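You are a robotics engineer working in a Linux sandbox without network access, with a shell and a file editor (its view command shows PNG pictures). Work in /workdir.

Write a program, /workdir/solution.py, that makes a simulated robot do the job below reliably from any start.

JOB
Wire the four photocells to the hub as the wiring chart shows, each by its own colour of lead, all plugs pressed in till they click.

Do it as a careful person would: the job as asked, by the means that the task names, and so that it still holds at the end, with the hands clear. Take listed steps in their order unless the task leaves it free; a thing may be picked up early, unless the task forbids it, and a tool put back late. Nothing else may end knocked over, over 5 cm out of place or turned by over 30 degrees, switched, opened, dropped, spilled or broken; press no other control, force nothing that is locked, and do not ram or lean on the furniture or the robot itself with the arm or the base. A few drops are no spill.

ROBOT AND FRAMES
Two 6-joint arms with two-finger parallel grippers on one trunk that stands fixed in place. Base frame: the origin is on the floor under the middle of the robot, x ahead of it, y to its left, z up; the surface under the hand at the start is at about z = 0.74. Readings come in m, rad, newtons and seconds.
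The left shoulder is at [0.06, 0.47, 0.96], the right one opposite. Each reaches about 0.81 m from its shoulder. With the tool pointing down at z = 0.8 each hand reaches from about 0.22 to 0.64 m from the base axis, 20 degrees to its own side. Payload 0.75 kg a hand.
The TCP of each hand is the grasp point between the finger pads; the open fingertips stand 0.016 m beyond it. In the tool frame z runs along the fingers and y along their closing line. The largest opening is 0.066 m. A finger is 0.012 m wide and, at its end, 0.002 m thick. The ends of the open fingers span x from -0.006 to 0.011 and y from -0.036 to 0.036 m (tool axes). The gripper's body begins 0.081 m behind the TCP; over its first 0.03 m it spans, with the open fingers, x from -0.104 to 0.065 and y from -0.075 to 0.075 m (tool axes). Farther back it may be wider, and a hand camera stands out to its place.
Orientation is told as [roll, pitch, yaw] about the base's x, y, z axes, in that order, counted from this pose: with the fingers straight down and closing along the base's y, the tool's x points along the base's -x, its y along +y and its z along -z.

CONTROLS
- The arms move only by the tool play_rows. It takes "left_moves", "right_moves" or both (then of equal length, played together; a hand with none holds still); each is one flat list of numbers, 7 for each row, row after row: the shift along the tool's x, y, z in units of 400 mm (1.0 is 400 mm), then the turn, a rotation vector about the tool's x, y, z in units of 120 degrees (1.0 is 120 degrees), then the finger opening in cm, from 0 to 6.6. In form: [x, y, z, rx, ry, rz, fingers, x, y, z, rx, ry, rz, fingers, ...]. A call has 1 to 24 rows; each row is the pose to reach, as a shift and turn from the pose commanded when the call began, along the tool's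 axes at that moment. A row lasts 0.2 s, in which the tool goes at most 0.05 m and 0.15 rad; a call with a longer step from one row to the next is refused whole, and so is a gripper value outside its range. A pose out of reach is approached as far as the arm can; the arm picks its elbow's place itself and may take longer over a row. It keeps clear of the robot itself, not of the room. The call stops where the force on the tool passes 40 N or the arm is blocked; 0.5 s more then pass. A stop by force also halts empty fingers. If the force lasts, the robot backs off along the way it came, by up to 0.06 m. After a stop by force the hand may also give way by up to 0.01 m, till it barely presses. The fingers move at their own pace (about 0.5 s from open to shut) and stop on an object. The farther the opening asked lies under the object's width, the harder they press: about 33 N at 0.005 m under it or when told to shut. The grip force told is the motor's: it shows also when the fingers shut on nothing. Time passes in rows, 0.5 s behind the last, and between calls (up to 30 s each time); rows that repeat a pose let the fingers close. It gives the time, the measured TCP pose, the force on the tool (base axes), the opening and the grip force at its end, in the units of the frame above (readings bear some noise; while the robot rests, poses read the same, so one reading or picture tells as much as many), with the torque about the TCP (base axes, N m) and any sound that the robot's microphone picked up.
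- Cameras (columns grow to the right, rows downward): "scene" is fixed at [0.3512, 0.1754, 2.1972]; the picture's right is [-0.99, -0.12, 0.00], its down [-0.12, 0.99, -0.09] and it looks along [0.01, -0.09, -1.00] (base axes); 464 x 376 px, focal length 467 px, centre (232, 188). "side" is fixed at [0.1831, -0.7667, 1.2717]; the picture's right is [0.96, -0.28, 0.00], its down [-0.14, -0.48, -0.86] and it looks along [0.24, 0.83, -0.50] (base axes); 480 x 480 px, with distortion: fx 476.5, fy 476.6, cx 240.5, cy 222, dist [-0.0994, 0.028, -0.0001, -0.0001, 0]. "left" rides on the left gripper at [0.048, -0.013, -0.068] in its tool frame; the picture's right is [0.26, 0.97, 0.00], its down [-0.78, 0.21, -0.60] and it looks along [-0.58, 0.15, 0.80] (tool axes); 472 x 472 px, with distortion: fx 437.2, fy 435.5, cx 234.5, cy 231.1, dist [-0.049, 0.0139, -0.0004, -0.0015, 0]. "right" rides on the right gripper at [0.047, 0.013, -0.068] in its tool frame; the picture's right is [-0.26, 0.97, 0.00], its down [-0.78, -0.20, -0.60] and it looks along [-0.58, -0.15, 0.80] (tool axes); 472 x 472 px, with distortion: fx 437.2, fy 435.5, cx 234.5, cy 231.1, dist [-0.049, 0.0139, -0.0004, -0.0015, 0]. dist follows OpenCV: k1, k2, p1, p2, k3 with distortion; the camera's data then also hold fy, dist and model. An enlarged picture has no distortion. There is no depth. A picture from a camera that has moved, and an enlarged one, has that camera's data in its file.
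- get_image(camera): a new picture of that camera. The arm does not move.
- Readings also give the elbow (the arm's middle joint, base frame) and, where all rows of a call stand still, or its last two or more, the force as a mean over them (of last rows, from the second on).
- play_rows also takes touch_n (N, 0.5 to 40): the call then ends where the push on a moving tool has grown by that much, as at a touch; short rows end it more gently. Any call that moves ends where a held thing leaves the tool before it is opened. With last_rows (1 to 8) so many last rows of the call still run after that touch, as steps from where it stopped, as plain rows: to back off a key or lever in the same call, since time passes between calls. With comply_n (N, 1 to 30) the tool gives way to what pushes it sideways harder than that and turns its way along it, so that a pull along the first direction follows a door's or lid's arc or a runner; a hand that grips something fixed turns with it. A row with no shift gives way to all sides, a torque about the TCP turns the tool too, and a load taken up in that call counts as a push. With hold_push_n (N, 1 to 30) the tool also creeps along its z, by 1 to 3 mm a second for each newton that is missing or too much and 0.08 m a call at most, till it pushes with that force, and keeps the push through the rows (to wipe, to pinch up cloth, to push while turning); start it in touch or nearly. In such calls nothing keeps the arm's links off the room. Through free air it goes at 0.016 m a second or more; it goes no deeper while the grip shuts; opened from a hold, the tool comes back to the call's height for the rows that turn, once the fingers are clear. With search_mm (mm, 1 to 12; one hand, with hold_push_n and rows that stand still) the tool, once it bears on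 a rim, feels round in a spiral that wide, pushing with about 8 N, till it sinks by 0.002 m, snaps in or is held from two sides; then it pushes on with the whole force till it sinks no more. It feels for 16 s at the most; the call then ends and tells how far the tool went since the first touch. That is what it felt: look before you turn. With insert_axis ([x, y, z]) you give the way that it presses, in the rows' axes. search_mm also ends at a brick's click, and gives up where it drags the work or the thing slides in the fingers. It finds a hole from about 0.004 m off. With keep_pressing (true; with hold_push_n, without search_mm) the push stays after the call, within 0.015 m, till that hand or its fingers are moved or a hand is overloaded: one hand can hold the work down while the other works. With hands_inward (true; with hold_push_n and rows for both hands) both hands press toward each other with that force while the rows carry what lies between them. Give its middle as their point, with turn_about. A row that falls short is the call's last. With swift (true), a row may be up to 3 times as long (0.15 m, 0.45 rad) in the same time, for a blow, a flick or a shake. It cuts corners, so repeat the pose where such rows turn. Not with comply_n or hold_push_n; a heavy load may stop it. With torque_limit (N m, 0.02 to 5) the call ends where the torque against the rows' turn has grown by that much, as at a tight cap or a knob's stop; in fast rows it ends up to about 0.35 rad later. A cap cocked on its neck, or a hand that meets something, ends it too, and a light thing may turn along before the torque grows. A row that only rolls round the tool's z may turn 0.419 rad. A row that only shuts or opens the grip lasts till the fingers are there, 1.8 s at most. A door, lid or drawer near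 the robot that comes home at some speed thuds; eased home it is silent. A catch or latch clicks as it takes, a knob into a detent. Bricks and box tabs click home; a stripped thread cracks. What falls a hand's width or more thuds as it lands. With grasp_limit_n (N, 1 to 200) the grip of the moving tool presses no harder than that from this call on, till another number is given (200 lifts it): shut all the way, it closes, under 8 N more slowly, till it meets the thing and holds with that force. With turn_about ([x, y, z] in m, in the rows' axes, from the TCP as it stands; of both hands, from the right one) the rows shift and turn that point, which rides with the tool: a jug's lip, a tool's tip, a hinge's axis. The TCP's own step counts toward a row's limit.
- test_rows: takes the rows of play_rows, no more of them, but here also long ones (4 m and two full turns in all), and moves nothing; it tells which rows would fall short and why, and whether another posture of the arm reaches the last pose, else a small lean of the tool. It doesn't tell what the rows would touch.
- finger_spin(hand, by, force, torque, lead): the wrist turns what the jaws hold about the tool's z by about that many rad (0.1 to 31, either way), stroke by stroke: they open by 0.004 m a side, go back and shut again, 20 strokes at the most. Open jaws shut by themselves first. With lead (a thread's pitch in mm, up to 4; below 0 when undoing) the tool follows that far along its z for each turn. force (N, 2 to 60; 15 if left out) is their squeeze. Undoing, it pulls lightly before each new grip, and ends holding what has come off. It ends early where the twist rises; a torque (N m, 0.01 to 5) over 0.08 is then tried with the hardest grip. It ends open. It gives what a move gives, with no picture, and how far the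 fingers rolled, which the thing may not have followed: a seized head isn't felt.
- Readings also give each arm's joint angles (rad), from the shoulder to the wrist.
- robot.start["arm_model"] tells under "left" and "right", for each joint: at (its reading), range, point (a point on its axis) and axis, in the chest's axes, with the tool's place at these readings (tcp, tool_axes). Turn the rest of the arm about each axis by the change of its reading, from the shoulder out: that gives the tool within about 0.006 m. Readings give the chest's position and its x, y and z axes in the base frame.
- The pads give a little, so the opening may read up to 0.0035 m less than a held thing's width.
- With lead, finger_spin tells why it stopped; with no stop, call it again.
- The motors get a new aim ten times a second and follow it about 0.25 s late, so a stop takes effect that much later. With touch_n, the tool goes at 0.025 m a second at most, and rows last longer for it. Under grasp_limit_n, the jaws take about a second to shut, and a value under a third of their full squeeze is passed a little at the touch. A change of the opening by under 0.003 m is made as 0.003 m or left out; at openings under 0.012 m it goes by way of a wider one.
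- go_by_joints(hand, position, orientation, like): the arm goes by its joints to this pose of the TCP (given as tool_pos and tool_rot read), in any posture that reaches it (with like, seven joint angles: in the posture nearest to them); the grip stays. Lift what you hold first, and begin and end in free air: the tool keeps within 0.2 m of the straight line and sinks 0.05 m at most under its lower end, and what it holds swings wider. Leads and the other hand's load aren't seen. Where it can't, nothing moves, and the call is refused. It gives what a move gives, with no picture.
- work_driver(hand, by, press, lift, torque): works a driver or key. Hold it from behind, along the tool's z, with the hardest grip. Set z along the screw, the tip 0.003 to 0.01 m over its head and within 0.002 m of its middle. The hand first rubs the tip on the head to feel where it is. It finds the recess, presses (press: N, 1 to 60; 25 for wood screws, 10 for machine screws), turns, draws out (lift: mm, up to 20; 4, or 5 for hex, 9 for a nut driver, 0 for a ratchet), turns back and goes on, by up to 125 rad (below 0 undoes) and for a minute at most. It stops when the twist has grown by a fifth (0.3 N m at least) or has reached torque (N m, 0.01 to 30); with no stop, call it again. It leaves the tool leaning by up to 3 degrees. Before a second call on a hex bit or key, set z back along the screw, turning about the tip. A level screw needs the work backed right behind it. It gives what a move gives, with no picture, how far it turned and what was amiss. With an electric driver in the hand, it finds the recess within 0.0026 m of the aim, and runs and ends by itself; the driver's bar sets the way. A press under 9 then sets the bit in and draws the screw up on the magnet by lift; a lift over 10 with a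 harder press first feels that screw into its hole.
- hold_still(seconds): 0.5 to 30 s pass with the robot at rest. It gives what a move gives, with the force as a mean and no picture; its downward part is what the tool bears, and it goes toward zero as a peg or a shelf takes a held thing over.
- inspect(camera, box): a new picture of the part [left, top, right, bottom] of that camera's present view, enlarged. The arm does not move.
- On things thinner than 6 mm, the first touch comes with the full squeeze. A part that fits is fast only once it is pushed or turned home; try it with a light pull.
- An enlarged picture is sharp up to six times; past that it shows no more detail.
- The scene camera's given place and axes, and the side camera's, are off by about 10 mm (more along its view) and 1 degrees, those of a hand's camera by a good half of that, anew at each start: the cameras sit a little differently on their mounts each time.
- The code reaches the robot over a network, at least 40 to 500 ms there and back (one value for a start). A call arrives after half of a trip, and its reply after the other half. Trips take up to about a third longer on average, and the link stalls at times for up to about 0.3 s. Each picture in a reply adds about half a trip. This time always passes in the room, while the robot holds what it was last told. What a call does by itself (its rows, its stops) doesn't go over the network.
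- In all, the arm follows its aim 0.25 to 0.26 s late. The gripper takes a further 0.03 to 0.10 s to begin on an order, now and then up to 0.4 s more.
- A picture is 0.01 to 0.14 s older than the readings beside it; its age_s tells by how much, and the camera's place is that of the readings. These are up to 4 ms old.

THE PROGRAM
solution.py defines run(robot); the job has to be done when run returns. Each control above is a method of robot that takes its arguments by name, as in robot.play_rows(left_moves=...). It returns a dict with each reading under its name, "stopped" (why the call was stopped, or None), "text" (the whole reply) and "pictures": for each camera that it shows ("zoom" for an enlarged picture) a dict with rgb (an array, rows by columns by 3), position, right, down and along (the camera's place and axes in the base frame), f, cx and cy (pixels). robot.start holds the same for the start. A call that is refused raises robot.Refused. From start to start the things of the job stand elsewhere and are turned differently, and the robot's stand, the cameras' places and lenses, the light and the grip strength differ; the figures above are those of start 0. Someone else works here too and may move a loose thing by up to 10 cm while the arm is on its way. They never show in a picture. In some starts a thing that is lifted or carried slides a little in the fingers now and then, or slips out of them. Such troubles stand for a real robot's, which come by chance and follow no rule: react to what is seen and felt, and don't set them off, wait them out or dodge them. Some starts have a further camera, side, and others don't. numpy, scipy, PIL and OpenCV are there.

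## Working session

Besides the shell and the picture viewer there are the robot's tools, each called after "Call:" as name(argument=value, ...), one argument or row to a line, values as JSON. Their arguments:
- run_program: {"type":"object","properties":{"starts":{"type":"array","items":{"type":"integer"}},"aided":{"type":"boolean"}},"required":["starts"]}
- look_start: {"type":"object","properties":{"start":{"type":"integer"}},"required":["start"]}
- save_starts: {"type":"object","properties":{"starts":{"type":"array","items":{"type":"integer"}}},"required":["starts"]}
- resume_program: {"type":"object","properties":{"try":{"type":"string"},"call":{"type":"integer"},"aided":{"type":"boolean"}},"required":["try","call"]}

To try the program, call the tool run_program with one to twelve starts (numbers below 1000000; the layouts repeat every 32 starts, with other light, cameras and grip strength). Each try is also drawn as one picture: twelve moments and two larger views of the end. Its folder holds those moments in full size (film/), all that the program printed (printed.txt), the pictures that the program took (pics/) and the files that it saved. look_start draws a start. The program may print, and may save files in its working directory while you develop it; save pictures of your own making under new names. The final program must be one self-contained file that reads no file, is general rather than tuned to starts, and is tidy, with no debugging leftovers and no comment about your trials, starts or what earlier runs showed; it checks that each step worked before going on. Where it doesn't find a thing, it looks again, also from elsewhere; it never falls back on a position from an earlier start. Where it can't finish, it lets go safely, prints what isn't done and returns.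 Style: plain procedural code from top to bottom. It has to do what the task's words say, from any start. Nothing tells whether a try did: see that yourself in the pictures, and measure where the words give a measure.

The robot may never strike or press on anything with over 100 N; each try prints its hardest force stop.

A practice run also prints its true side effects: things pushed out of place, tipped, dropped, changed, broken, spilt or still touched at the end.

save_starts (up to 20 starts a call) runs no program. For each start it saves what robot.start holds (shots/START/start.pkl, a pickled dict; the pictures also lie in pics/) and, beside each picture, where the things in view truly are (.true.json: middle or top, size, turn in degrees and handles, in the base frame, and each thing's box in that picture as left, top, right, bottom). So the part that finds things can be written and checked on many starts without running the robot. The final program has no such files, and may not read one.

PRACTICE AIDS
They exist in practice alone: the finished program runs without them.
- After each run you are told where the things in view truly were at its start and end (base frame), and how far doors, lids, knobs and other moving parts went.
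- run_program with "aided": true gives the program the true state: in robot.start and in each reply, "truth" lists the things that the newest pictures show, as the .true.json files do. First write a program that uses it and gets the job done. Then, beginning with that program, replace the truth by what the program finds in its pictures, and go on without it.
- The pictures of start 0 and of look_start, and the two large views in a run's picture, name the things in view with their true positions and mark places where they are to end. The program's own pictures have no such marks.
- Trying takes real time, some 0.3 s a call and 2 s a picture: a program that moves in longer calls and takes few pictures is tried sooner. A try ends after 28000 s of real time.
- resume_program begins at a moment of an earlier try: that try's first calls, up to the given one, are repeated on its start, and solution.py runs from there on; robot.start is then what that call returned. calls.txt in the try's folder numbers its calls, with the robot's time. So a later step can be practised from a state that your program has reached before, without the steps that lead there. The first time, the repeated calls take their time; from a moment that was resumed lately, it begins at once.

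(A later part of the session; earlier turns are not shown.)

```bash
cd /workdir && cat src/00_head.py src/10_geometry.py src/20_arm.py src/30_pictures.py
```

```text
"""Wire the four photocells to the hub as the wiring chart shows."""

from collections import Counter
from contextlib import suppress
from types import SimpleNamespace

import cv2
import numpy as np
from scipy import ndimage
from scipy.optimize import least_squares
from scipy.spatial import KDTree
from scipy.spatial.transform import Rotation

UP = np.array([0.0, 0.0, 1.0])
FINGERS_DOWN = np.diag([-1.0, 1.0, -1.0])
TABLE_Z = 0.74
SIDE = {"left": 1, "right": -1}
COLOURS = ("red", "green", "blue", "yellow")

# What is known of the robot and the bench; filled in as the job goes on.
known = SimpleNamespace()


class Trouble(Exception):
    """A step did not work."""


# ---------------------------------------------------------------- geometry

def unit(v):
    v = np.asarray(v, float)
    return v / (np.linalg.norm(v, axis=-1, keepdims=True) + 1e-12)


def turn(vector):
    return Rotation.from_rotvec(vector).as_matrix()


def turn_of(R):
    return Rotation.from_matrix(R).as_rotvec()


def pose(R=np.eye(3), p=(0, 0, 0)):
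    T = np.eye(4)
    T[:3, :3], T[:3, 3] = R, p
    return T


def inverse(T):
    return pose(T[:3, :3].T, -T[:3, :3].T @ T[:3, 3])


def apply(T, points):
    return np.asarray(points, float) @ T[:3, :3].T + T[:3, 3]


def shifted(T, by):
    return pose(T[:3, :3], T[:3, 3] + by)


def nudged(T, step):
    """T after a shift (step[:3]) and a turn (step[3:]) in its own axes."""
    return T @ pose(turn(step[3:]), step[:3])


def frame_along(z, p=(0, 0, 0)):
    """Some frame at p with the given z axis."""
    z = unit(z)
    x = unit(np.cross(np.eye(3)[np.argmin(np.abs(z))], z))
    return pose(np.column_stack([x, np.cross(z, x), z]), p)


def swing(a, b):
    """The smallest rotation that takes direction a to direction b."""
    axis = np.cross(unit(a), unit(b))
    return turn(unit(axis) * np.arctan2(np.linalg.norm(axis), unit(a) @ unit(b)))


def angle_between(a, b):
    return np.arccos(np.clip(unit(a) @ unit(b), -1, 1))


def aim(heading, dip):
    """Tool axes: fingers toward heading, dipping below level, camera underneath."""
    z = np.array([np.cos(heading) * np.cos(dip), np.sin(heading) * np.cos(dip), -np.sin(dip)])
    y = np.array([-np.sin(heading), np.cos(heading), 0])
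    return np.column_stack([np.cross(y, z), y, z])


def grid(*axes):
    return np.stack(np.meshgrid(*axes, indexing="ij"), -1).reshape(-1, len(axes))


# ---------------------------------------------------------------- the arms

UPPER_ARM, FOREARM, HAND, ELBOW_BEND = 0.30585, 0.30, 0.1997, 0.19595
JOINTS_LOW = np.array([-3.0, -1.75, 0.45, -2.85, 0.3, -2.85])
JOINTS_HIGH = np.array([3.0, 1.17, 3.0, 2.85, 2.1, 2.85])
DEAD_BAND = np.radians([0.25, 0.52, 0.38, 0.1, 0.05, 0.15])
STIFFNESS = np.array([44, 225, 200, 42, 40, 7.0])  # N m for each rad that a joint is held off its aim


def about_z(a):
    c, s = np.cos(a), np.sin(a)
    return np.array([[c, -s, 0], [s, c, 0], [0, 0, 1]])


def about_y(a):
    c, s = np.cos(a), np.sin(a)
    return np.array([[c, 0, s], [0, 1, 0], [-s, 0, c]])


def other(hand):
    return "right" if hand == "left" else "left"


def shoulder(hand):
    return np.array([0.06, 0.47 * SIDE[hand], 0.96])


def tool_at(hand, q):
    s = -SIDE[hand]
    upper = about_z(s * q[0]) @ about_y(q[1] + ELBOW_BEND)
    fore = about_z(s * q[0]) @ about_y(q[1] + q[2])
    R = fore @ about_z(s * q[3]) @ about_y(q[4]) @ about_z(s * q[5])
    return pose(R, shoulder(hand) + UPPER_ARM * upper[:, 2] + FOREARM * fore[:, 2] + HAND * R[:, 2])


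def joints_for(hand, T):
    """Joint angles for a tool pose, elbow up; the arm is stretched where the pose is too far."""
    s, wrist = -SIDE[hand], T[:3, 3] - HAND * T[:3, 2] - shoulder(hand)
    heading = np.arctan2(wrist[1], wrist[0])
    bend = np.arccos(np.clip((wrist @ wrist - UPPER_ARM ** 2 - FOREARM ** 2) / (2 * UPPER_ARM * FOREARM), -1, 1))
    lean = (np.arctan2(np.hypot(*wrist[:2]), wrist[2])
            - np.arctan2(FOREARM * np.sin(bend), UPPER_ARM + FOREARM * np.cos(bend)))
    M = (about_z(heading) @ about_y(lean + bend)).T @ T[:3, :3]
    return np.array([s * heading, lean - ELBOW_BEND, bend + ELBOW_BEND, s * np.arctan2(M[1, 2], M[0, 2]),
                     np.arccos(np.clip(M[2, 2], -1, 1)), s * np.arctan2(M[2, 1], -M[2, 0])])


def read_tool(hand):
    R = Rotation.from_euler("xyz", known.last[hand + "_tool_rot"]).as_matrix() @ FINGERS_DOWN
    return pose(R, known.last[hand + "_tool_pos"])


def read_joints(hand):
    return np.delete(np.array(known.last[hand + "_joint angles"], float), 2)


def corrected(hand, T, q, offsets):
    """The true pose of a tool that reads T at joint readings q."""
    return tool_at(hand, q + offsets) @ inverse(tool_at(hand, q)) @ T


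def tool(hand):
    return corrected(hand, read_tool(hand), read_joints(hand), known.offsets[hand])


def width(hand):
    return known.last[hand + "_width"]


def keep(reply):
    known.last = reply
    known.sounds.update(sound for sound in ("snap", "pop") if sound in str(reply.get("heard")))
    if reply.get("heard") or reply.get("stopped"): log("HEARD", reply.get("heard"), "STOP", reply.get("stopped"))  #D
    return reply


def rest(seconds=0.5):
    return keep(known.robot.hold_still(seconds=seconds))


def play(steps, **options):
    """Play poses that are given, for each hand, in its present tool frame."""
    moves = {hand + "_moves": [float(v) for D in rows for v in (
        *D[:3, 3] / 0.4, *turn_of(D[:3, :3]) / np.radians(120), 100 * known.opening[hand])]
        for hand, rows in steps.items()}
    try:
        stopped = keep(known.robot.play_rows(**moves, **options))["stopped"]
    except known.robot.Refused as refusal:
        stopped = str(refusal)
    if stopped:
        raise Trouble(stopped)


def past_friction(hand, line):
    """Joint angles to ask for along a line: a joint that turns back must first cross its dead band."""
    start, wound, asked = known.wound[hand], known.wound[hand], [line[0]]
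    for q, change in zip(line[1:], np.diff(line, axis=0)):
        wound = np.clip(wound + 4 * change, -DEAD_BAND, DEAD_BAND)
        asked.append(q + wound - start)
    known.wound[hand] = wound
    return asked


def longest_step(path):
    """The longest step of a path in metres, with turns counted by a lever of 0.3 m."""
    return max(max(np.linalg.norm(B[:3, 3] - A[:3, 3]), np.linalg.norm(turn_of(A[:3, :3].T @ B[:3, :3])) * 0.3)
               for A, B in zip(path, path[1:]))


def slopes_of(hand, q, point=(0, 0, 0)):
    """How a point of the tool moves with each joint (3 by 6)."""
    at = apply(tool_at(hand, q), point)
    return np.column_stack([(apply(tool_at(hand, q + 1e-5 * e), point) - at) / 1e-5 for e in np.eye(6)])


def per_newton(hand, q, point):
    """How far each joint is to be asked past its place for a point of the tool to push down with one newton."""
    return -slopes_of(hand, q, point)[2] / STIFFNESS


def joint_line(hand, first, last, shares):
    """Joint angles at shares of the way from first to last, with the TCP going straight."""
    ends = [tool_at(hand, q)[:3, 3] for q in (first, last)]
    line = first + np.outer(shares, last - first)
    for q, goal in zip(line, ends[0] + np.outer(shares, ends[1] - ends[0])):
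        for _ in range(4):
            slopes, miss = slopes_of(hand, q)[:, :3], goal - tool_at(hand, q)[:3, 3]
            q[:3] += np.linalg.solve(slopes.T @ slopes + 0.003 * np.eye(3), slopes.T @ miss)
    return line


def glide(goals, step=0.036, ramp=1, **options):
    """Take one hand or both straight to true poses, speeding up and slowing down over ramp rows."""
    ends = {hand: (joints_for(hand, read_tool(hand)), joints_for(hand, T) - known.offsets[hand])
            for hand, T in goals.items()}
    count = ramp
    while True:
        shares = np.r_[0, np.cumsum(np.convolve(np.ones(count) / count, np.ones(ramp) / ramp))]
        lines = {hand: joint_line(hand, *ends[hand], shares) for hand in ends}
        longest = max(longest_step([tool_at(hand, q) for q in line]) for hand, line in lines.items())
        if longest <= step:
            break
        count = int(count * longest / step) + 1
        if count > 300:
            raise Trouble("no way for the arm")
    paths = {hand: [tool_at(hand, q) for q in past_friction(hand, line)] for hand, line in lines.items()}
    for first in range(0, len(shares) - 1, 24):
        play({hand: [inverse(path[first]) @ T for T in path[first + 1:first + 25]] for hand, path in paths.items()},
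             **options)


def move(hand, T, step=0.036):
    glide({hand: T}, step)


def carry(hand, T):
    """Move a hand from which a lead hangs; ramps as long as one swing of it leave it hanging still."""
    glide({hand: T}, ramp=6)


def move_by(hand, shift, step=0.036):
    move(hand, shifted(tool(hand), shift), step)


def feel_toward(hand, T):
    """Move a hand toward a pose, but stop as soon as something holds it back. Tells whether it got there."""
    try:
        glide({hand: T}, 0.02, touch_n=20)  # the joints' friction alone can read as 15 N
    except Trouble:
        log("FELT", hand, tool(hand)[:3, 3], T[:3, 3], known.last[hand + "_ft_force"])  #D
        shot("felt")  #D
        return False
    return True


def settle(hand, T, within=0.0012, tries=4):
    """Correct the hand's place till it lies at T; the joints' friction holds it off."""
    for _ in range(tries):
        if np.linalg.norm(T[:3, 3] - tool(hand)[:3, 3]) < within:
            break
        move(hand, T, 0.025)
    if np.linalg.norm(T[:3, 3] - tool(hand)[:3, 3]) > 0.008:
        raise Trouble(f"the {hand} hand does not get to its place")


def strain(hand, T):
    """How far a pose lies outside the joints' easy range (below 0: inside), in rad."""
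    q = joints_for(hand, T)
    return np.max([JOINTS_LOW - q, q - JOINTS_HIGH])


def set_fingers(hand, opening):
    known.opening[hand] = opening
    play({hand: [pose()]})


def bear_on(hand, point, forces, done):
    """Push a point of the tool straight down (below 0: pull it up) with one force after the other till done(force).

    The joints are springs, so each is asked past its place by its share of the load; a plain move
    of the tool would push sideways as well. Where the tool still drifts aside, it is steered back.
    The wrist rocks a little, which keeps a pin from jamming.
    """
    start = asked = joints_for(hand, read_tool(hand))
    slopes, first = slopes_of(hand, start, point), apply(read_tool(hand), point)
    load, steering = per_newton(hand, start, point), np.zeros(6)
    rocking = np.outer([1, 1, -1, -1, 1, 1, -1, -1, 0], [0, 0, 0, 0, 0, 0.03])

    def ask(line):
        play({hand: [inverse(tool_at(hand, asked)) @ tool_at(hand, q) for q in line]})
        return line[-1]

    for force in forces:
        drift = (apply(read_tool(hand), point) - first) * [1, 1, 0]
        steering[:3] -= np.linalg.pinv(slopes[:, :3]) @ unit(drift) * np.clip(np.linalg.norm(drift) - 0.0012, 0, 0.002)
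        loaded = start + force * load + steering
        asked = ask([*np.linspace(asked, loaded, 3)[1:], *(loaded + rocking)])
        if done(force):
            break
    ask(np.linspace(asked, joints_for(hand, read_tool(hand)), 6)[1:])
    known.wound[hand] = np.zeros(6)


# ---------------------------------------------------------------- pictures

def as_view(picture, balance=1.0):
    """A picture as a white-balanced pinhole view."""
    rgb, f = picture["rgb"], picture["f"]
    centre = np.array([picture["cx"], picture["cy"]]) - 0.5
    if picture.get("dist") is not None:
        lens = np.array([[f, 0, centre[0]], [0, picture.get("fy", f), centre[1]], [0, 0, 1]])
        ideal = np.array([[f, 0, centre[0]], [0, f, centre[1]], [0, 0, 1]])
        maps = cv2.initUndistortRectifyMap(lens, np.array(picture["dist"], float), None, ideal,
                                           rgb.shape[1::-1], cv2.CV_32FC1)
        rgb = cv2.remap(rgb, *maps, cv2.INTER_CUBIC, borderMode=cv2.BORDER_REPLICATE)
    axes = np.column_stack([picture["right"], picture["down"], picture["along"]])
    return {"rgb": (rgb * balance).astype(np.float32), "f": f, "centre": centre,
            "pose": pose(turn(turn_of(axes)), picture["position"])}


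def grey_balance(rgb):
    """Channel gains that make the dull, mid-bright parts of a picture grey."""
    pixels = rgb.reshape(-1, 3)[::7] + 1.0
    top = pixels.max(1)
    dull = pixels[(top > 60) & (top < 245) & (pixels.min(1) > 0.62 * top)]
    if len(dull) < 100:
        return np.ones(3)
    return 1 / np.median(dull / dull.mean(1, keepdims=True), axis=0)


def project(view, points):
    local = apply(inverse(view["pose"]), points)
    return view["centre"] + view["f"] * local[..., :2] / np.maximum(local[..., 2:], 1e-3)


def rays(view, pixels):
    flat = (np.asarray(pixels, float) - view["centre"]) / view["f"]
    return unit(np.concatenate([flat, np.ones_like(flat[..., :1])], -1)) @ view["pose"][:3, :3].T


def on_level(view, pixels, z):
    eye, d = view["pose"][:3, 3], rays(view, pixels)
    return eye + d * (z - eye[2]) / np.minimum(d[..., 2:], -1e-3)


def in_view(view, pixels, margin=2):
    size = np.array(view["rgb"].shape[1::-1])
    inside = np.all((pixels >= margin) & (pixels <= size - 1 - margin), axis=-1)
    return inside & ~nearest(view["hidden"], pixels) if "hidden" in view else inside


def nearest(image, pixels):
    at = np.clip(pixels + 0.5, 0, np.array(image.shape[1::-1]) - 1).astype(int)
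    return image[at[..., 1], at[..., 0]]


def sample(image, pixels):
    """Bilinear values of a one-channel image at pixels (..., 2)."""
    return ndimage.map_coordinates(image, [pixels[..., 1], pixels[..., 0]], order=1, mode="nearest")


def channel(view, name):
    """How light, dark or strongly of one colour each pixel is."""
    if name not in view:
        r, g, b = cv2.split(cv2.GaussianBlur(view["rgb"], (0, 0), 0.8))
        view.update(zip("rgb", 16 * np.sqrt(np.maximum([r, g, b], 0) + 4)))
        view["light"] = (r + g + b) / 3
        view["dark"] = -view["light"]
        view["top"] = np.maximum(r, np.maximum(g, b))
        view["red"] = r - g - np.abs(g - b)
        view["green"] = g - np.maximum(r, b)
        view["blue"] = np.minimum(b - r, 2.5 * (b - g))
        view["yellow"] = np.minimum(r, g) - b - 0.5 * np.abs(r - g)
        for colour in COLOURS:
            view[colour + " tint"] = 200 * view[colour] / (view["top"] + 25)
    return view[name]


def colour_mask(view, colour):
    return channel(view, colour) > 0.24 * (channel(view, "top") + 25)


# An outline is (points, tangents, channels): points on edges of a model, where
# the named channel is higher on the side to which tangent x line of sight points
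# ("any" takes any change across the edge).

def segment(a, b, count, name):
    t = (np.arange(count)[:, None] + 0.5) / count
    a, b = np.asarray(a, float), np.asarray(b, float)
    return a + t * (b - a), np.tile(unit(b - a), (count, 1)), np.full(count, name, "U12")


def arc(centre, radius, angles, name, sense=1):
    ring = np.column_stack([np.cos(angles), np.sin(angles), 0 * angles])
    return centre + radius * ring, sense * np.cross(UP, ring), np.full(len(angles), name, "U12")


def joined(parts):
    return tuple(np.concatenate(column) for column in zip(*parts))


def edge_pixels(view, T, points, tangents):
    """Pixels of outline points and the normals that point to the higher side."""
    pixels = project(view, apply(T, points))
    along = unit(project(view, apply(T, points + 1e-4 * tangents)) - pixels)
    return pixels, np.column_stack([along[:, 1], -along[:, 0]])


def find_edges(view, pixels, normals, names, reach):
    """Offset along each normal to the best rising edge within reach, and its strength."""
    steps = np.arange(-reach - 2, reach + 2.1, 0.5)
    lines = pixels[:, None] + steps[:, None] * normals[:, None]
    rise = np.zeros(lines.shape[:2])
    for name in set(names):
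        slopes = [2 * ndimage.gaussian_filter1d(sample(channel(view, part), lines[names == name]), 2.0, order=1,
                                                mode="nearest") for part in ("rgb" if name == "any" else [name])]
        rise[names == name] = np.sqrt(np.mean(np.square(slopes), axis=0)) if name == "any" else slopes[0]
    rise, steps = rise[:, 3:-3], steps[4:-4]
    before, middle, after = rise[:, :-2], rise[:, 1:-1], rise[:, 2:]
    peaks = np.where((middle >= before) & (middle > after), middle, 0)
    best = np.arange(len(pixels)), np.argmax(peaks * np.exp(-0.7 * (steps / reach) ** 2), axis=1)
    bend = np.minimum(before[best] - 2 * middle[best] + after[best], -1e-6)
    fine = np.clip(0.25 * (before[best] - after[best]) / bend, -0.5, 0.5)
    return steps[best[1]] + fine, peaks[best]


def fit_outline(view, outline_at, T, slack, reaches, prior=None):
    """Move the pose T till its outline lies on the picture's edges.

    slack is how far each of the six freedoms is expected to lie from prior.
    Returns the pose and the share of the outline in view that found its edge.
    """
    prior = T if prior is None else prior
    slack, share = np.asarray(slack, float), 0.0
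    for reach in reaches:
        points, tangents, names = outline_at(T)
        pixels, normals = edge_pixels(view, T, points, tangents)
        seen = in_view(view, pixels, 3)
        if seen.sum() < 12:
            return T, 0.0
        points, pixels, normals, names = points[seen], pixels[seen], normals[seen], names[seen]
        offsets, strength = find_edges(view, pixels, normals, names, reach)
        trust = np.clip((strength - 0.7) / 2.5, 0, 1)
        slopes = np.column_stack([
            ((project(view, apply(nudged(T, 1e-5 * e), points)) - pixels) * normals).sum(1) / 1e-5
            for e in np.eye(6)])
        away = inverse(prior) @ T
        away = np.r_[away[:3, 3], turn_of(away[:3, :3])]
        step = np.zeros(6)
        for scale in np.geomspace(reach, max(0.6, reach / 5), 6):
            weighted = slopes.T * trust / (1 + ((offsets - slopes @ step) / scale) ** 2) ** 2
            step = np.linalg.solve(weighted @ slopes + np.diag(slack ** -2.0),
                                   weighted @ offsets - away / slack ** 2)
        T = nudged(T, step)
        share = np.mean(trust * (np.abs(offsets - slopes @ step) < 1.5))
    return T, share


def best_shift(view, outline, T, shifts, gap, full=40):
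    """Of the shifts of pose T, the one with most contrast across the outline, and that contrast."""
    points, tangents, names = outline
    _, normals = edge_pixels(view, T, points, tangents)
    pixels = project(view, apply(T, points) + shifts[:, None])
    score = np.zeros(len(shifts))
    for name in set(names):
        at, across, image = pixels[:, names == name], gap * normals[names == name], channel(view, name)
        rise = nearest(image, at + across) - nearest(image, at - across)
        score += (np.tanh(rise / full) * in_view(view, at)).sum(1)
    return shifted(T, shifts[np.argmax(score)]), score.max() / len(points)
```

```bash
cd /workdir && cat src/40_fingers.py src/45_cameras.py src/50_rig.py src/52_chart.py src/55_plugs.py
```

```text
# ---------------------------------------------------------------- the fingers

def finger_outline(opening):
    """Edges of both fingertips in the tool frame, as the hand's camera sees them."""
    parts = []
    for s in (1, -1):
        near, far = np.array([0.008, s * opening / 2, 0.016]), np.array([-0.002, s * opening / 2, 0.016])
        outer = near + [0, s * 0.0016, 0]
        for a, b, count in [(outer + 0.03 * np.array([0.2, s * 0.446, -1]), outer, 12),
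                            (near - [0.001, 0, 0], far + [0.001, 0, 0], 8),
                            (far, far + 0.035 * np.array([-0.351, s * 0.097, -1]), 12)]:
            parts.append(segment(*((a, b) if s > 0 else (b, a)), count, "dark"))
    return joined(parts)


def fit_mount(views, nominal, opening):
    """The camera's pose in the tool frame, from pictures of the open fingers, and the fit's share."""
    view = dict(f=views[0]["f"], centre=views[0]["centre"], pose=nominal,
                rgb=np.mean([v["rgb"] for v in views], axis=0))
    outline, span = finger_outline(opening), np.arange(-0.018, 0.0181, 0.0015)
    T, _ = best_shift(view, outline, pose(), grid(span, span, span), 6)
    T, share = fit_outline(view, lambda _: outline, T, [0.02] * 3 + [0.012] * 3, (10, 6, 4, 3))
    return inverse(T) @ nominal, share


def hide_fingers(view, tool, opening):
    """Mark the pixels that the fingers cover."""
    hidden = np.zeros(view["rgb"].shape[:2], np.uint8)
    for s in (1, -1):
        corners = np.array([[0.008, 0, 0.016], [-0.002, 0, 0.016], [0.008, 0.0016, 0.016], [0.019, 0.003, -0.034],
                            [-0.0196, 0.0048, -0.034], [0.018, 0.024, -0.034], [-0.02, 0.06, -0.034]])
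        pixels = project(view, apply(tool, (corners + [0, opening / 2, 0]) * [1, s, 1]))
        cv2.fillConvexPoly(hidden, cv2.convexHull(np.clip(pixels, -2e4, 2e4).astype(np.int32)), 1)
    view["hidden"] = cv2.dilate(hidden, np.ones((7, 7), np.uint8)) > 0


# ---------------------------------------------------------------- taking pictures

def take(camera, box=None):
    if box is None:
        return known.robot.get_image(camera=camera)["pictures"][camera]
    return known.robot.inspect(camera=camera, box=[int(round(b)) for b in box])["pictures"]["zoom"]


def hand_view(hand):
    view = as_view(take(hand), known.balance[hand])
    view["pose"] = tool(hand) @ known.mount[hand]
    hide_fingers(view, tool(hand), width(hand))
    return view


def scene_view(around=None, span=None):
    """The scene camera's view; with around, enlarged so that it spans that many metres there."""
    box = None
    if around is not None:
        whole, size = known.scene, np.array(known.scene["rgb"].shape[1::-1])
        half = min(0.5 * span * whole["f"] / np.linalg.norm(around - whole["pose"][:3, 3]), size.min() / 2)
        middle = np.clip(project(whole, around), half, size - half)
        box = [*(middle - half), *(middle + half)]
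    view = as_view(take("scene", box), known.balance["scene"])
    view["pose"] = known.scene_error @ view["pose"]
    return view


# ---------------------------------------------------------------- the rig

# The rig's frame: on its plate under the middle of the row of ports, x toward the photocells.
PLATE_Z = TABLE_Z + 0.008
PORTS = np.array([[0, (2.5 - k) * 0.038, 0.038] for k in range(6)])
CELLS = np.array([[0.112, (1.5 - k) * 0.074, 0.074] for k in range(4)])
CELL_NAMES = ("LANE", "WIDE", "PUSHER", "OUTFEED")
PORT_NAMES = tuple(f"port {k + 1}" for k in range(6))
SOCKETS = dict(zip(CELL_NAMES + PORT_NAMES, (*CELLS, *PORTS)))
HOLE_RADIUS = 0.00316


def socket_place(name):
    return apply(known.rig, SOCKETS[name])


def rig_outline(eye, with_holes=True):
    """Edges of labels, photocells, hub and socket holes, as seen from eye (in the rig's frame)."""
    parts = []
    for x, y, top in CELLS:
        label = [[0.0662, y - 0.0339, 0], [0.0861, y - 0.0339, 0], [0.0861, y + 0.0339, 0], [0.0662, y + 0.0339, 0]]
        parts += [segment(label[k], label[(k + 1) % 4], 5 if k % 2 else 3, "yellow") for k in range(4)]
        spot = [[0.111, y + 0.011, 0], [0.1013, y + 0.011, 0], [0.1013, y - 0.011, 0], [0.111, y - 0.011, 0]]
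        parts += [segment(a, b, 2, "red") for a, b in zip(spot, spot[1:])]
        across = unit(np.cross(UP, [x, y, 0] - eye))
        for s in (1, -1):
            for radius, low, high, name in [(0.00767, top - 0.009, top - 0.002, "dark"), (0.0087, 0.016, 0.026, "red")]:
                foot = [x, y, 0] + s * radius * across
                parts.append(segment(*[foot + high * UP, foot + low * UP][::s], 2, name))
    if with_holes:
        parts += [arc(socket, HOLE_RADIUS, np.arange(10) * np.pi / 5, "dark") for socket in SOCKETS.values()]
    parts.append(segment([0.0144, -0.12, 0.0263], [0.0144, 0.12, 0.0263], 8, "dark"))
    for s in (1, -1):
        z = 0 if s * eye[1] > 0.1245 else 0.0263
        parts.append(segment(*[[0.012, s * 0.1245, z], [-0.03, s * 0.1245, z]][::s], 4, "dark"))
    return joined(parts)


def rig_outline_for(view, with_holes=True):
    return lambda T: rig_outline(apply(inverse(T), view["pose"][:3, 3]), with_holes)


def rig_from_above(view, guess, reach):
    """The rig's pose within reach of a guess in a view from far above, and the fit's share."""
    pixel = np.linalg.norm(guess[:3, 3] - view["pose"][:3, 3]) / view["f"]
    span, best = np.arange(-reach, reach, 3 * pixel), (None, -1)
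    for yaw in np.arange(-0.15, 0.16, 0.03):
        T = guess @ pose(about_z(yaw))
        found = best_shift(view, rig_outline_for(view, False)(T), T, grid(span, span, [0]), 2.5)
        best = max(best, found, key=lambda f: f[1])
    return fit_outline(view, rig_outline_for(view), best[0], [0.01, 0.01, 0.003, 0.003, 0.003, 0.05], (4, 3, 2))


def rig_from_near(view, guess, wide):
    """The rig's pose in a hand's view, and the fit's share; wide searches far around the guess."""
    span, slack, fits = np.arange(-0.048, 0.049, 0.004), [0.02] * 3 + [0.06] * 3, []
    for yaw in (-0.09, -0.045, 0, 0.045, 0.09) if wide else (0,):
        T = guess @ pose(about_z(yaw))
        if wide:
            T, _ = best_shift(view, rig_outline_for(view, False)(T), T, grid(span, span, span[6:19:3]), 6)
        T, _ = fit_outline(view, rig_outline_for(view, False), T, slack, (12, 10, 8, 6))
        fits.append(fit_outline(view, rig_outline_for(view), T, slack, (5, 4, 3)))
    return max(fits, key=lambda f: f[1])


def note_sighting(hand, view, T):
    """Keep where the rig's edges lie in a hand's view, for calibrate."""
    points, tangents, names = rig_outline_for(view)(T)
    pixels, normals = edge_pixels(view, T, points, tangents)
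    offsets, strength = find_edges(view, pixels, normals, names, 3)
    good = in_view(view, pixels, 5) & (strength > 2.5) & (np.abs(offsets) < 2)
    known.sightings.append(dict(hand=hand, tool=read_tool(hand), joints=read_joints(hand), f=view["f"],
                                centre=view["centre"], points=points[good], normals=normals[good],
                                pixels=(pixels + offsets[:, None] * normals)[good]))


def calibrate():
    """Fit the rig's place, the joints' zero errors and the cameras' mounts to all sightings."""
    spread = np.r_[0.05, 0.05, 0.001, 0.1,
                   np.tile([0.02, 0.01, 0.01, 0.05, 0.05, 0.05] + [0.0007] * 3 + [0.005] * 3, 2)]

    def unpack(x):
        x = x * spread
        arms = dict(zip(SIDE, x[4:].reshape(2, 12)))
        return (nudged(known.rig_guess, [*x[:3], 0, 0, x[3]]), {hand: arms[hand][:6] for hand in SIDE},
                {hand: nudged(known.finger_mount[hand], arms[hand][6:]) for hand in SIDE})

    def misfit(x):
        rig, offsets, mounts = unpack(x)
        errors = [x]
        for seen in known.sightings:
            hand = seen["hand"]
            camera = corrected(hand, seen["tool"], seen["joints"], offsets[hand]) @ mounts[hand]
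            pixels = project(dict(seen, pose=camera), apply(rig, seen["points"]))
            errors.append(((pixels - seen["pixels"]) * seen["normals"]).sum(1) / 6)
        return np.concatenate(errors)

    fit = least_squares(misfit, known.calibration)
    known.calibration = fit.x
    known.rig, known.offsets, known.mount = unpack(fit.x)
    return 6 * np.sqrt(np.mean(fit.fun[len(spread):] ** 2))


# ---------------------------------------------------------------- the chart

# The chart's frame: in the middle of its lower edge, x up the sheet, z out of it.
CHART_LEAN = about_y(np.radians(-60))
CHART_BOX = ([0, -0.21, -0.2], [0.306, 0.21, 0])
DRAWN_CELLS = np.array([[0.228, (1.5 - k) * 0.105, 0] for k in range(4)])
DRAWN_PORTS = np.array([[0.084, (2.5 - k) * 0.0534, 0] for k in range(6)])


def chart_outline():
    """Edges of the circles that stand for photocells and ports, and of the bar that stands for the hub."""
    angles = (np.arange(8) + 0.5) * np.pi / 4
    bar = [[0.0435, -0.1705, 0], [0.098, -0.1705, 0], [0.098, 0.1705, 0], [0.0435, 0.1705, 0]]
    return joined([arc(centre, 0.0115, angles, "red") for centre in DRAWN_CELLS]
                  + [arc(centre, 0.009, angles, "light") for centre in DRAWN_PORTS]
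                  + [segment(bar[k], bar[(k + 1) % 4], 12 if k % 2 else 4, "dark") for k in range(4)])


def find_chart(view):
    """The pose of the chart, which stands behind the rig, and the fit's share."""
    outline, foot = chart_outline(), apply(known.rig, [0.22, 0, TABLE_Z - PLATE_Z])
    shifts = grid(np.arange(-0.12, 0.13, 0.008), np.arange(-0.26, 0.261, 0.006), [0])
    T, _ = max((best_shift(view, outline, pose(about_z(yaw) @ CHART_LEAN, foot), shifts, 4)
                for yaw in np.arange(-0.3, 0.31, 0.05)), key=lambda found: found[1])
    return fit_outline(view, lambda _: outline, T, [0.01] * 3 + [0.03] * 3, (8, 6, 4, 3))


def drawn_colours(view, chart):
    """For each socket whose place on the chart is in view, the colour of the line that ends there, or None."""
    stub, colours = grid(np.linspace(-0.004, 0.004, 5), [-0.0015, 0, 0.0015], [0]), {}
    for name, place in zip(SOCKETS, np.r_[DRAWN_CELLS - [0.02, 0, 0], DRAWN_PORTS + [0.022, 0, 0]]):
        pixels = project(view, apply(chart, place + stub))
        if in_view(view, pixels, 4).all():
            tints = [np.median(sample(channel(view, colour + " tint"), pixels)) for colour in COLOURS]
            colours[name] = COLOURS[np.argmax(tints)] if max(tints) > 35 else None
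    return colours


def wiring_from(colours):
    """For each colour its photocell and port, or None if what was read makes no whole wiring."""
    ends = {colour: [[name for name in names if colours.get(name) == colour] for names in (CELL_NAMES, PORT_NAMES)]
            for colour in COLOURS}
    if all(len(cells) == len(ports) == 1 for cells, ports in ends.values()):
        return {colour: (cells[0], ports[0]) for colour, (cells, ports) in ends.items()}
    return None


# ---------------------------------------------------------------- seeing plugs

# A plug's frame: in the middle of its body, z toward the pin.
PLUG_RADIUS, PLUG_FACE, PLUG_TIP = 0.00628, 0.015, 0.025
LYING_Z, CORD_Z = TABLE_Z + PLUG_RADIUS, TABLE_Z + 0.0025
NECK = 0.065  # how far behind a plug's middle its cord is held
WORKTOP = ([0.15, -0.75, 0], [0.75, 0.75, 1])

# Spots (along, across) that show the lead's colour, and spots around the plug that don't.
ON_PLUG = np.r_[grid([-0.012, -0.007, -0.002, 0.003], [-0.0045, 0, 0.0045]), grid([-0.017, -0.021, -0.025], [0])]
OFF_PLUG = np.r_[grid([-0.011, -0.003, 0.005, 0.013], [-0.0085, 0.0085]), grid([-0.02, -0.024], [-0.006, 0.006]),
                 grid([0.0205], [-0.003, 0, 0.003]), grid([0.026], [0])]
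RIBBED = grid([0.008, 0.012], [-0.004, -0.002, 0, 0.002, 0.004])
ON_CORD = grid(np.arange(-0.01, 0.0101, 0.002), [0])
ACROSS_CORD = grid(np.linspace(-0.022, 0.022, 5), np.linspace(-0.012, 0.012, 49))
BESIDE_PLUG = grid(np.arange(-0.016, 0.0081, 0.003), np.outer([1, -1], [0.0105, 0.013, 0.0155]).ravel())
BESIDE_CORD = grid(np.arange(-0.009, 0.0091, 0.003), np.outer([1, -1], [0.006, 0.009, 0.012, 0.015]).ravel())
FAINT = 0.14  # a thin cord shows less colour than a plug


def plug_outline(eye, colour):
    """Edges of a plug's body and boot, as seen from eye (in the plug's frame)."""
    parts, facing = [], np.arctan2(eye[1], eye[0])
    for r0, z0, r1, z1, count in ((PLUG_RADIUS, -0.013, PLUG_RADIUS, 0.0037, 8), (0.003, -0.024, 0.0036, -0.019, 3)):
        for s in (1, -1):
            out = about_z(facing + s * np.arccos(min(1, r0 / np.hypot(*eye[:2]))))[:, 0]
            parts.append(segment(*[r0 * out + z0 * UP, r1 * out + z1 * UP][::s], count, colour))
    for z, radius, s in ((PLUG_FACE, 0.00606, 1), (-0.0145, 0.0059, -1)):
        beyond = s * (eye[2] - z) > 0
        angles = facing + np.pi * beyond + np.radians([-64, -55, -46, 46, 55, 64])
        parts.append(arc(z * UP, radius, angles, colour, s if beyond else -s))
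    parts.append(arc(0.00475 * UP, PLUG_RADIUS, facing + np.radians(np.linspace(-55, 55, 10)), colour, -1))
    return joined(parts)


def colour_share(view, colour, strong=0.3):
    """From 0 to 1, how surely each pixel has the colour."""
    return np.clip(channel(view, colour) / (strong * (channel(view, "top") + 25)) - 0.25, 0, 1)


def values_at(view, image, centres, axes, spots, unseen):
    """An image's values at spots (along, across) around each of some centres with their axes."""
    across = unit(np.cross(axes, centres - view["pose"][:3, 3]))
    pixels = project(view, centres[:, None] + spots[:, :1] * axes[:, None] + spots[:, 1:] * across[:, None])
    return np.where(in_view(view, pixels, 0), nearest(image, pixels), unseen)


def likeliest_plug(view, colour, centres, axes):
    """Of all these centres with all these axes, the pose that looks most like a plug, and its score (to 1)."""
    share = colour_share(view, colour)
    centres, axes = np.repeat(centres, len(axes), 0), np.tile(axes, (len(centres), 1))
    on, off, ribbed = [values_at(view, share, centres, axes, spots, unseen).mean(1)
                       for spots, unseen in ((ON_PLUG, 0.3), (OFF_PLUG, 0.1), (RIBBED, 0.3))]
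    score = on - off - 0.5 * np.maximum(0, 0.3 - ribbed)
    best = np.argmax(score)
    return frame_along(axes[best], centres[best]), score[best]


def fit_plug(view, colour, T, shift=0.01, tilt=0.3):
    """A plug's exact pose in a near view, and the fit's share."""
    return fit_outline(view, lambda P: plug_outline(apply(inverse(P), view["pose"][:3, 3]), colour), T,
                       [shift] * 3 + [tilt, tilt, 0.001], (9, 6, 4, 3, 3))


def level_directions(count):
    angles = np.arange(count) * 2 * np.pi / count
    return np.column_stack([np.cos(angles), np.sin(angles), 0 * angles])


def thick_spots(view, colour, distance):
    """Pixels in the middle of coloured patches that are thicker than a cord."""
    depth = cv2.distanceTransform(colour_mask(view, colour).astype(np.uint8), cv2.DIST_L2, 5)
    patches, count = ndimage.label(depth > 0.0036 * view["f"] / distance)
    return [np.array(spot[::-1]) for spot in ndimage.center_of_mass(depth, patches, range(1, count + 1))]


def lying_plugs(view, colour):
    """Poses of the plugs of one colour that lie in a view, as if on the table."""
    eye, span, found = view["pose"][:3, 3], np.arange(-0.012, 0.0121, 0.0015), []
    distance = np.linalg.norm(on_level(view, view["centre"], LYING_Z) - eye)
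    places = [on_level(view, spot, LYING_Z) for spot in thick_spots(view, colour, distance)]
    fits = [likeliest_plug(view, colour, place + grid(span, span, [0]), level_directions(36))
            for place in places if np.linalg.norm(place - eye) < 2 * distance]
    for T, score in sorted(fits, key=lambda fit: -fit[1]):
        if score > 0.62 and all(np.linalg.norm(T[:3, 3] - better[:3, 3]) > 0.025 for better in found):
            found.append(T)
    return found


def hanging_plug(view, colour, guess, reach):
    """The pose of the plug that hangs within reach of a guessed pose, or None."""
    eye, span, best = view["pose"][:3, 3], np.arange(-0.006, 0.0061, 0.002), (None, 0.45)
    distance = np.linalg.norm(guess[:3, 3] - eye)
    for spot in thick_spots(view, colour, distance + reach):
        ray = rays(view, spot)
        places = eye + np.linspace(max(0.05, distance - reach), distance + reach, 15)[:, None] * ray
        places = places[np.linalg.norm(places - guess[:3, 3], axis=1) < reach + 0.006]
        if len(places):
            centres = (places[:, None] + grid(span, 2 * span, [0]) @ view["pose"][:3, :3].T).reshape(-1, 3)
            axes = np.array([turn(lean * ray) @ -UP for lean in np.arange(-2, 2.01, 0.2)])
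            best = max(best, likeliest_plug(view, colour, centres, axes), key=lambda found: found[1])
    if best[0] is None:
        return None
    centre, axis = best[0][:3, 3], best[0][:3, 2]
    across = unit(np.cross(axis, centre - eye))
    starts = [frame_along(turn(tilt * across) @ axis, eye + farther * (centre + ahead * axis - eye))
              for tilt in (0, -0.3, 0.3, -0.6, 0.6) for farther in (1, 0.91, 1.09) for ahead in (0, 0.004)]
    T, share = max((fit_plug(view, colour, start) for start in [guess, *starts]),
                   key=lambda fit: fit[1] - 0.1 * angle_between(fit[0][:3, 2], guess[:3, 2]))
    log("hanging", T[:3, 3], T[:3, 2], best[1], share)  #D
    return T if share > 0.55 and T[2, 2] < 0.5 else None


def uncrowded(view, colour, places, axes, spots):
    """For places on a lead, whether the spots beside them are free of all leads."""
    any_lead = np.max([colour_share(view, name, FAINT if name != colour else 0.2) for name in COLOURS], axis=0)
    return values_at(view, any_lead, places, axes, spots, 0).max(1) < 0.5


def lying_cords(view, colour):
    """Frames (z along the cord) of places where a single strand of one colour lies with nothing beside it."""
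    share = colour_share(view, colour, FAINT)
    depth = cv2.GaussianBlur(cv2.distanceTransform((share > 0.6).astype(np.uint8), cv2.DIST_L2, 5), (0, 0), 1)
    ridge = np.argwhere((depth > 0.4) & (depth >= ndimage.maximum_filter(depth, 3) - 0.15))[:, ::-1]
    places = on_level(view, ridge, CORD_Z)
    places = places[np.unique(np.round(places / 0.004), axis=0, return_index=True)[1]]
    places = places[np.all((places > WORKTOP[0]) & (places < WORKTOP[1]), axis=1)]
    if not len(places):
        return []
    directions = level_directions(48)[:24]
    on = np.array([values_at(view, share, places, np.tile(d, (len(places), 1)), ON_CORD, 0).mean(1)
                   for d in directions])
    doubled = np.exp(2j * np.arange(24) * np.pi / 24) @ on ** 4
    axes = np.column_stack([np.cos(np.angle(doubled) / 2), np.sin(np.angle(doubled) / 2), np.zeros(len(places))])
    breadth = 0.0005 * values_at(view, share, places, axes, ACROSS_CORD, 0).reshape(-1, 5, 49).sum(2).max(1)
    blur = 2.2 * np.linalg.norm(places - view["pose"][:3, 3], axis=1) / view["f"]
    good = (on.max(0) > 0.6) & (breadth < 0.007 + blur) & uncrowded(view, colour, places, axes, BESIDE_CORD)
    return [frame_along(axis, place) for axis, place in zip(axes[good], places[good])]


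def neck_of(view, colour, plug, cords):
    """Of these places on a cord, the one that lies a neck's length behind a plug (z toward it), or None."""
    share, boot = colour_share(view, colour, FAINT), apply(plug, -0.026 * UP)
    for T in sorted(cords, key=lambda T: np.linalg.norm(T[:3, 3] - apply(plug, -NECK * UP))):
        if np.linalg.norm(T[:3, 3] - apply(plug, -NECK * UP)) < 0.018:
            between = values_at(view, share, np.linspace(boot, T[:3, 3], 12), np.tile(plug[:3, 2], (12, 1)),
                                grid([0], [-0.002, 0, 0.002]), 0)
            if between.max(1).min() > 0.3:
                return frame_along(np.sign(T[:3, 2] @ plug[:3, 2]) * T[:3, 2], T[:3, 3])
    return None


def raised_cords(above, views, colour):
    """Frames (z along the cord) of places where a view from above shows a free strand, at whatever height.

    Each lies where, along the line of sight, the other views show the colour too.
    """
    def height_found(point):
        line = point + np.outer(np.arange(0, 0.2, 0.001), (eye - point) / (eye - point)[2])
        seen = np.array([in_view(view, project(view, line)) for view in views])
        shown = np.array([nearest(share, project(view, line)) for view, share in zip(views, shares)])
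        score = (seen * shown).sum(0) / np.maximum(3, seen.sum(0))
        return line[np.argmax(score)], score.max()

    eye, found = above["pose"][:3, 3], []
    shares = [cv2.GaussianBlur(colour_share(view, colour, 0.2), (0, 0), 1.5) for view in views]
    for T in lying_cords(above, colour):
        (a, middle, b), scores = zip(*[height_found(apply(T, along * UP)) for along in (-0.008, 0, 0.008)])
        if min(scores) > 0.55 and abs(unit(b - a)[2]) < 0.75 and np.linalg.norm((a + b) / 2 - middle) < 0.003:
            found.append(frame_along(b - a, middle))
    return found


def has_moved(views, colour):
    """Whether something of a colour has changed its place between two views from one pose."""
    shares = [colour_share(view, colour) for view in views]
    counts = [np.sum((a > 0.6) & (ndimage.maximum_filter(b, 7) < 0.2)) for a, b in (shares, shares[::-1])]
    log("moved", colour, counts)  #D
    return min(counts) > 120


def close_outline(eye, colour, with_pin):
    """Edges of a plug that show beside the fingers that hold it, as seen from eye (in the plug's frame)."""
    parts, facing, tint = [], np.arctan2(eye[1], eye[0]), colour + " tint"
    sides = [(0.0066, 0.0065, 0.0066, 0.0125, 5, "any"), (0.0062, -0.0135, 0.0062, -0.009, 3, tint),
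             (0.0029, -0.024, 0.00362, -0.018, 5, tint)]
    ends = [(PLUG_FACE, 0.0058, 1, np.linspace(-55, 55, 12), tint),
            (-0.01475, 0.0059, -1, [-66, -58, -50, 50, 58, 66], tint)]
    if with_pin:
        sides.append((0.0028, 0.0175, 0.0028, 0.022, 6, "any"))
        ends.append((0.0247, 0.0012, 1, [-30, 0, 30], "any"))
    for r0, z0, r1, z1, count, name in sides:
        for s in (1, -1):
            out = about_z(facing + s * np.arccos(min(1, r0 / np.hypot(*eye[:2]))))[:, 0]
            parts.append(segment(*[r0 * out + z0 * UP, r1 * out + z1 * UP][::s], count, name))
    for z, radius, s, angles, name in ends:
        beyond = s * (eye[2] - z) > 0
        parts.append(arc(z * UP, radius, facing + np.pi * beyond + np.radians(angles), name, s if beyond else -s))
    parts.append(arc(0.00452 * UP, 0.0066, facing + np.radians(np.linspace(-55, 55, 14)), tint, -1))
    return joined(parts)


def fit_held_plug(view, colour, guess, free):
    """The pose of a plug that lies between the fingers near a guess, and the fit's share.

    A plug that isn't free has its pin in a socket, and has at most slid along itself.
    """
    def outline_at(T):
        return close_outline(apply(inverse(T), view["pose"][:3, 3]), colour, free)

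    found = []
    steps = grid(np.arange(-0.014, 0.0141, 0.0005), np.arange(-3, 4) * 0.003 if free else [0], [-0.0008, 0, 0.0008])
    for tilt in np.radians(np.arange(-32, 33, 8) if free else [-8, 0, 8]):
        T = pose(about_y(tilt) @ guess[:3, :3], guess[:3, 3])
        outline = outline_at(T)
        shifts = steps @ np.array([T[:3, 2], np.cross([0, 1, 0], T[:3, 2]), [0, 1, 0]])
        found.append(best_shift(view, [part[outline[2] != "any"] for part in outline], T, shifts, 5, 60))
    slack = [0.004 if free else 0.0003] * 2 + [0.004, 0.1, 0.1, 0.001]
    fits = [fit_outline(view, outline_at, T, slack, reaches) for T, _ in sorted(found, key=lambda f: -f[1])[:3]
            for reaches in ((8, 6, 5, 4), (5, 4, 4))]
    return max(fits, key=lambda fit: fit[1])


def held_plug(hand, colour, free=True):
    """Look at the plug between the fingers. Returns its pose in the tool frame."""
    guess = known.held[hand]
    middle = np.clip(project(dict(known.lens[hand], pose=known.mount[hand]), apply(guess, 0.003 * UP)), 155, 316)
    TAG[0] = "held " + colour  #D
    view = as_view(take(hand, [*(middle - 155), *(middle + 155)]), known.balance[hand])
    TAG[0] = ""  #D
    view["pose"] = known.mount[hand]
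    T, share = fit_held_plug(view, colour, guess, free)
    log("held", 1e3 * T[:3, 3], T[:3, 2], "tip moved", 1e3 * (apply(T, PLUG_TIP * UP) - apply(guess, PLUG_TIP * UP)), share)  #D
    if share >= 0.45:
        known.held[hand] = T
    elif free:
        known.grip[hand] = "cord"
        raise Trouble(f"the {colour} plug does not show between the fingers")
    return known.held[hand]
```

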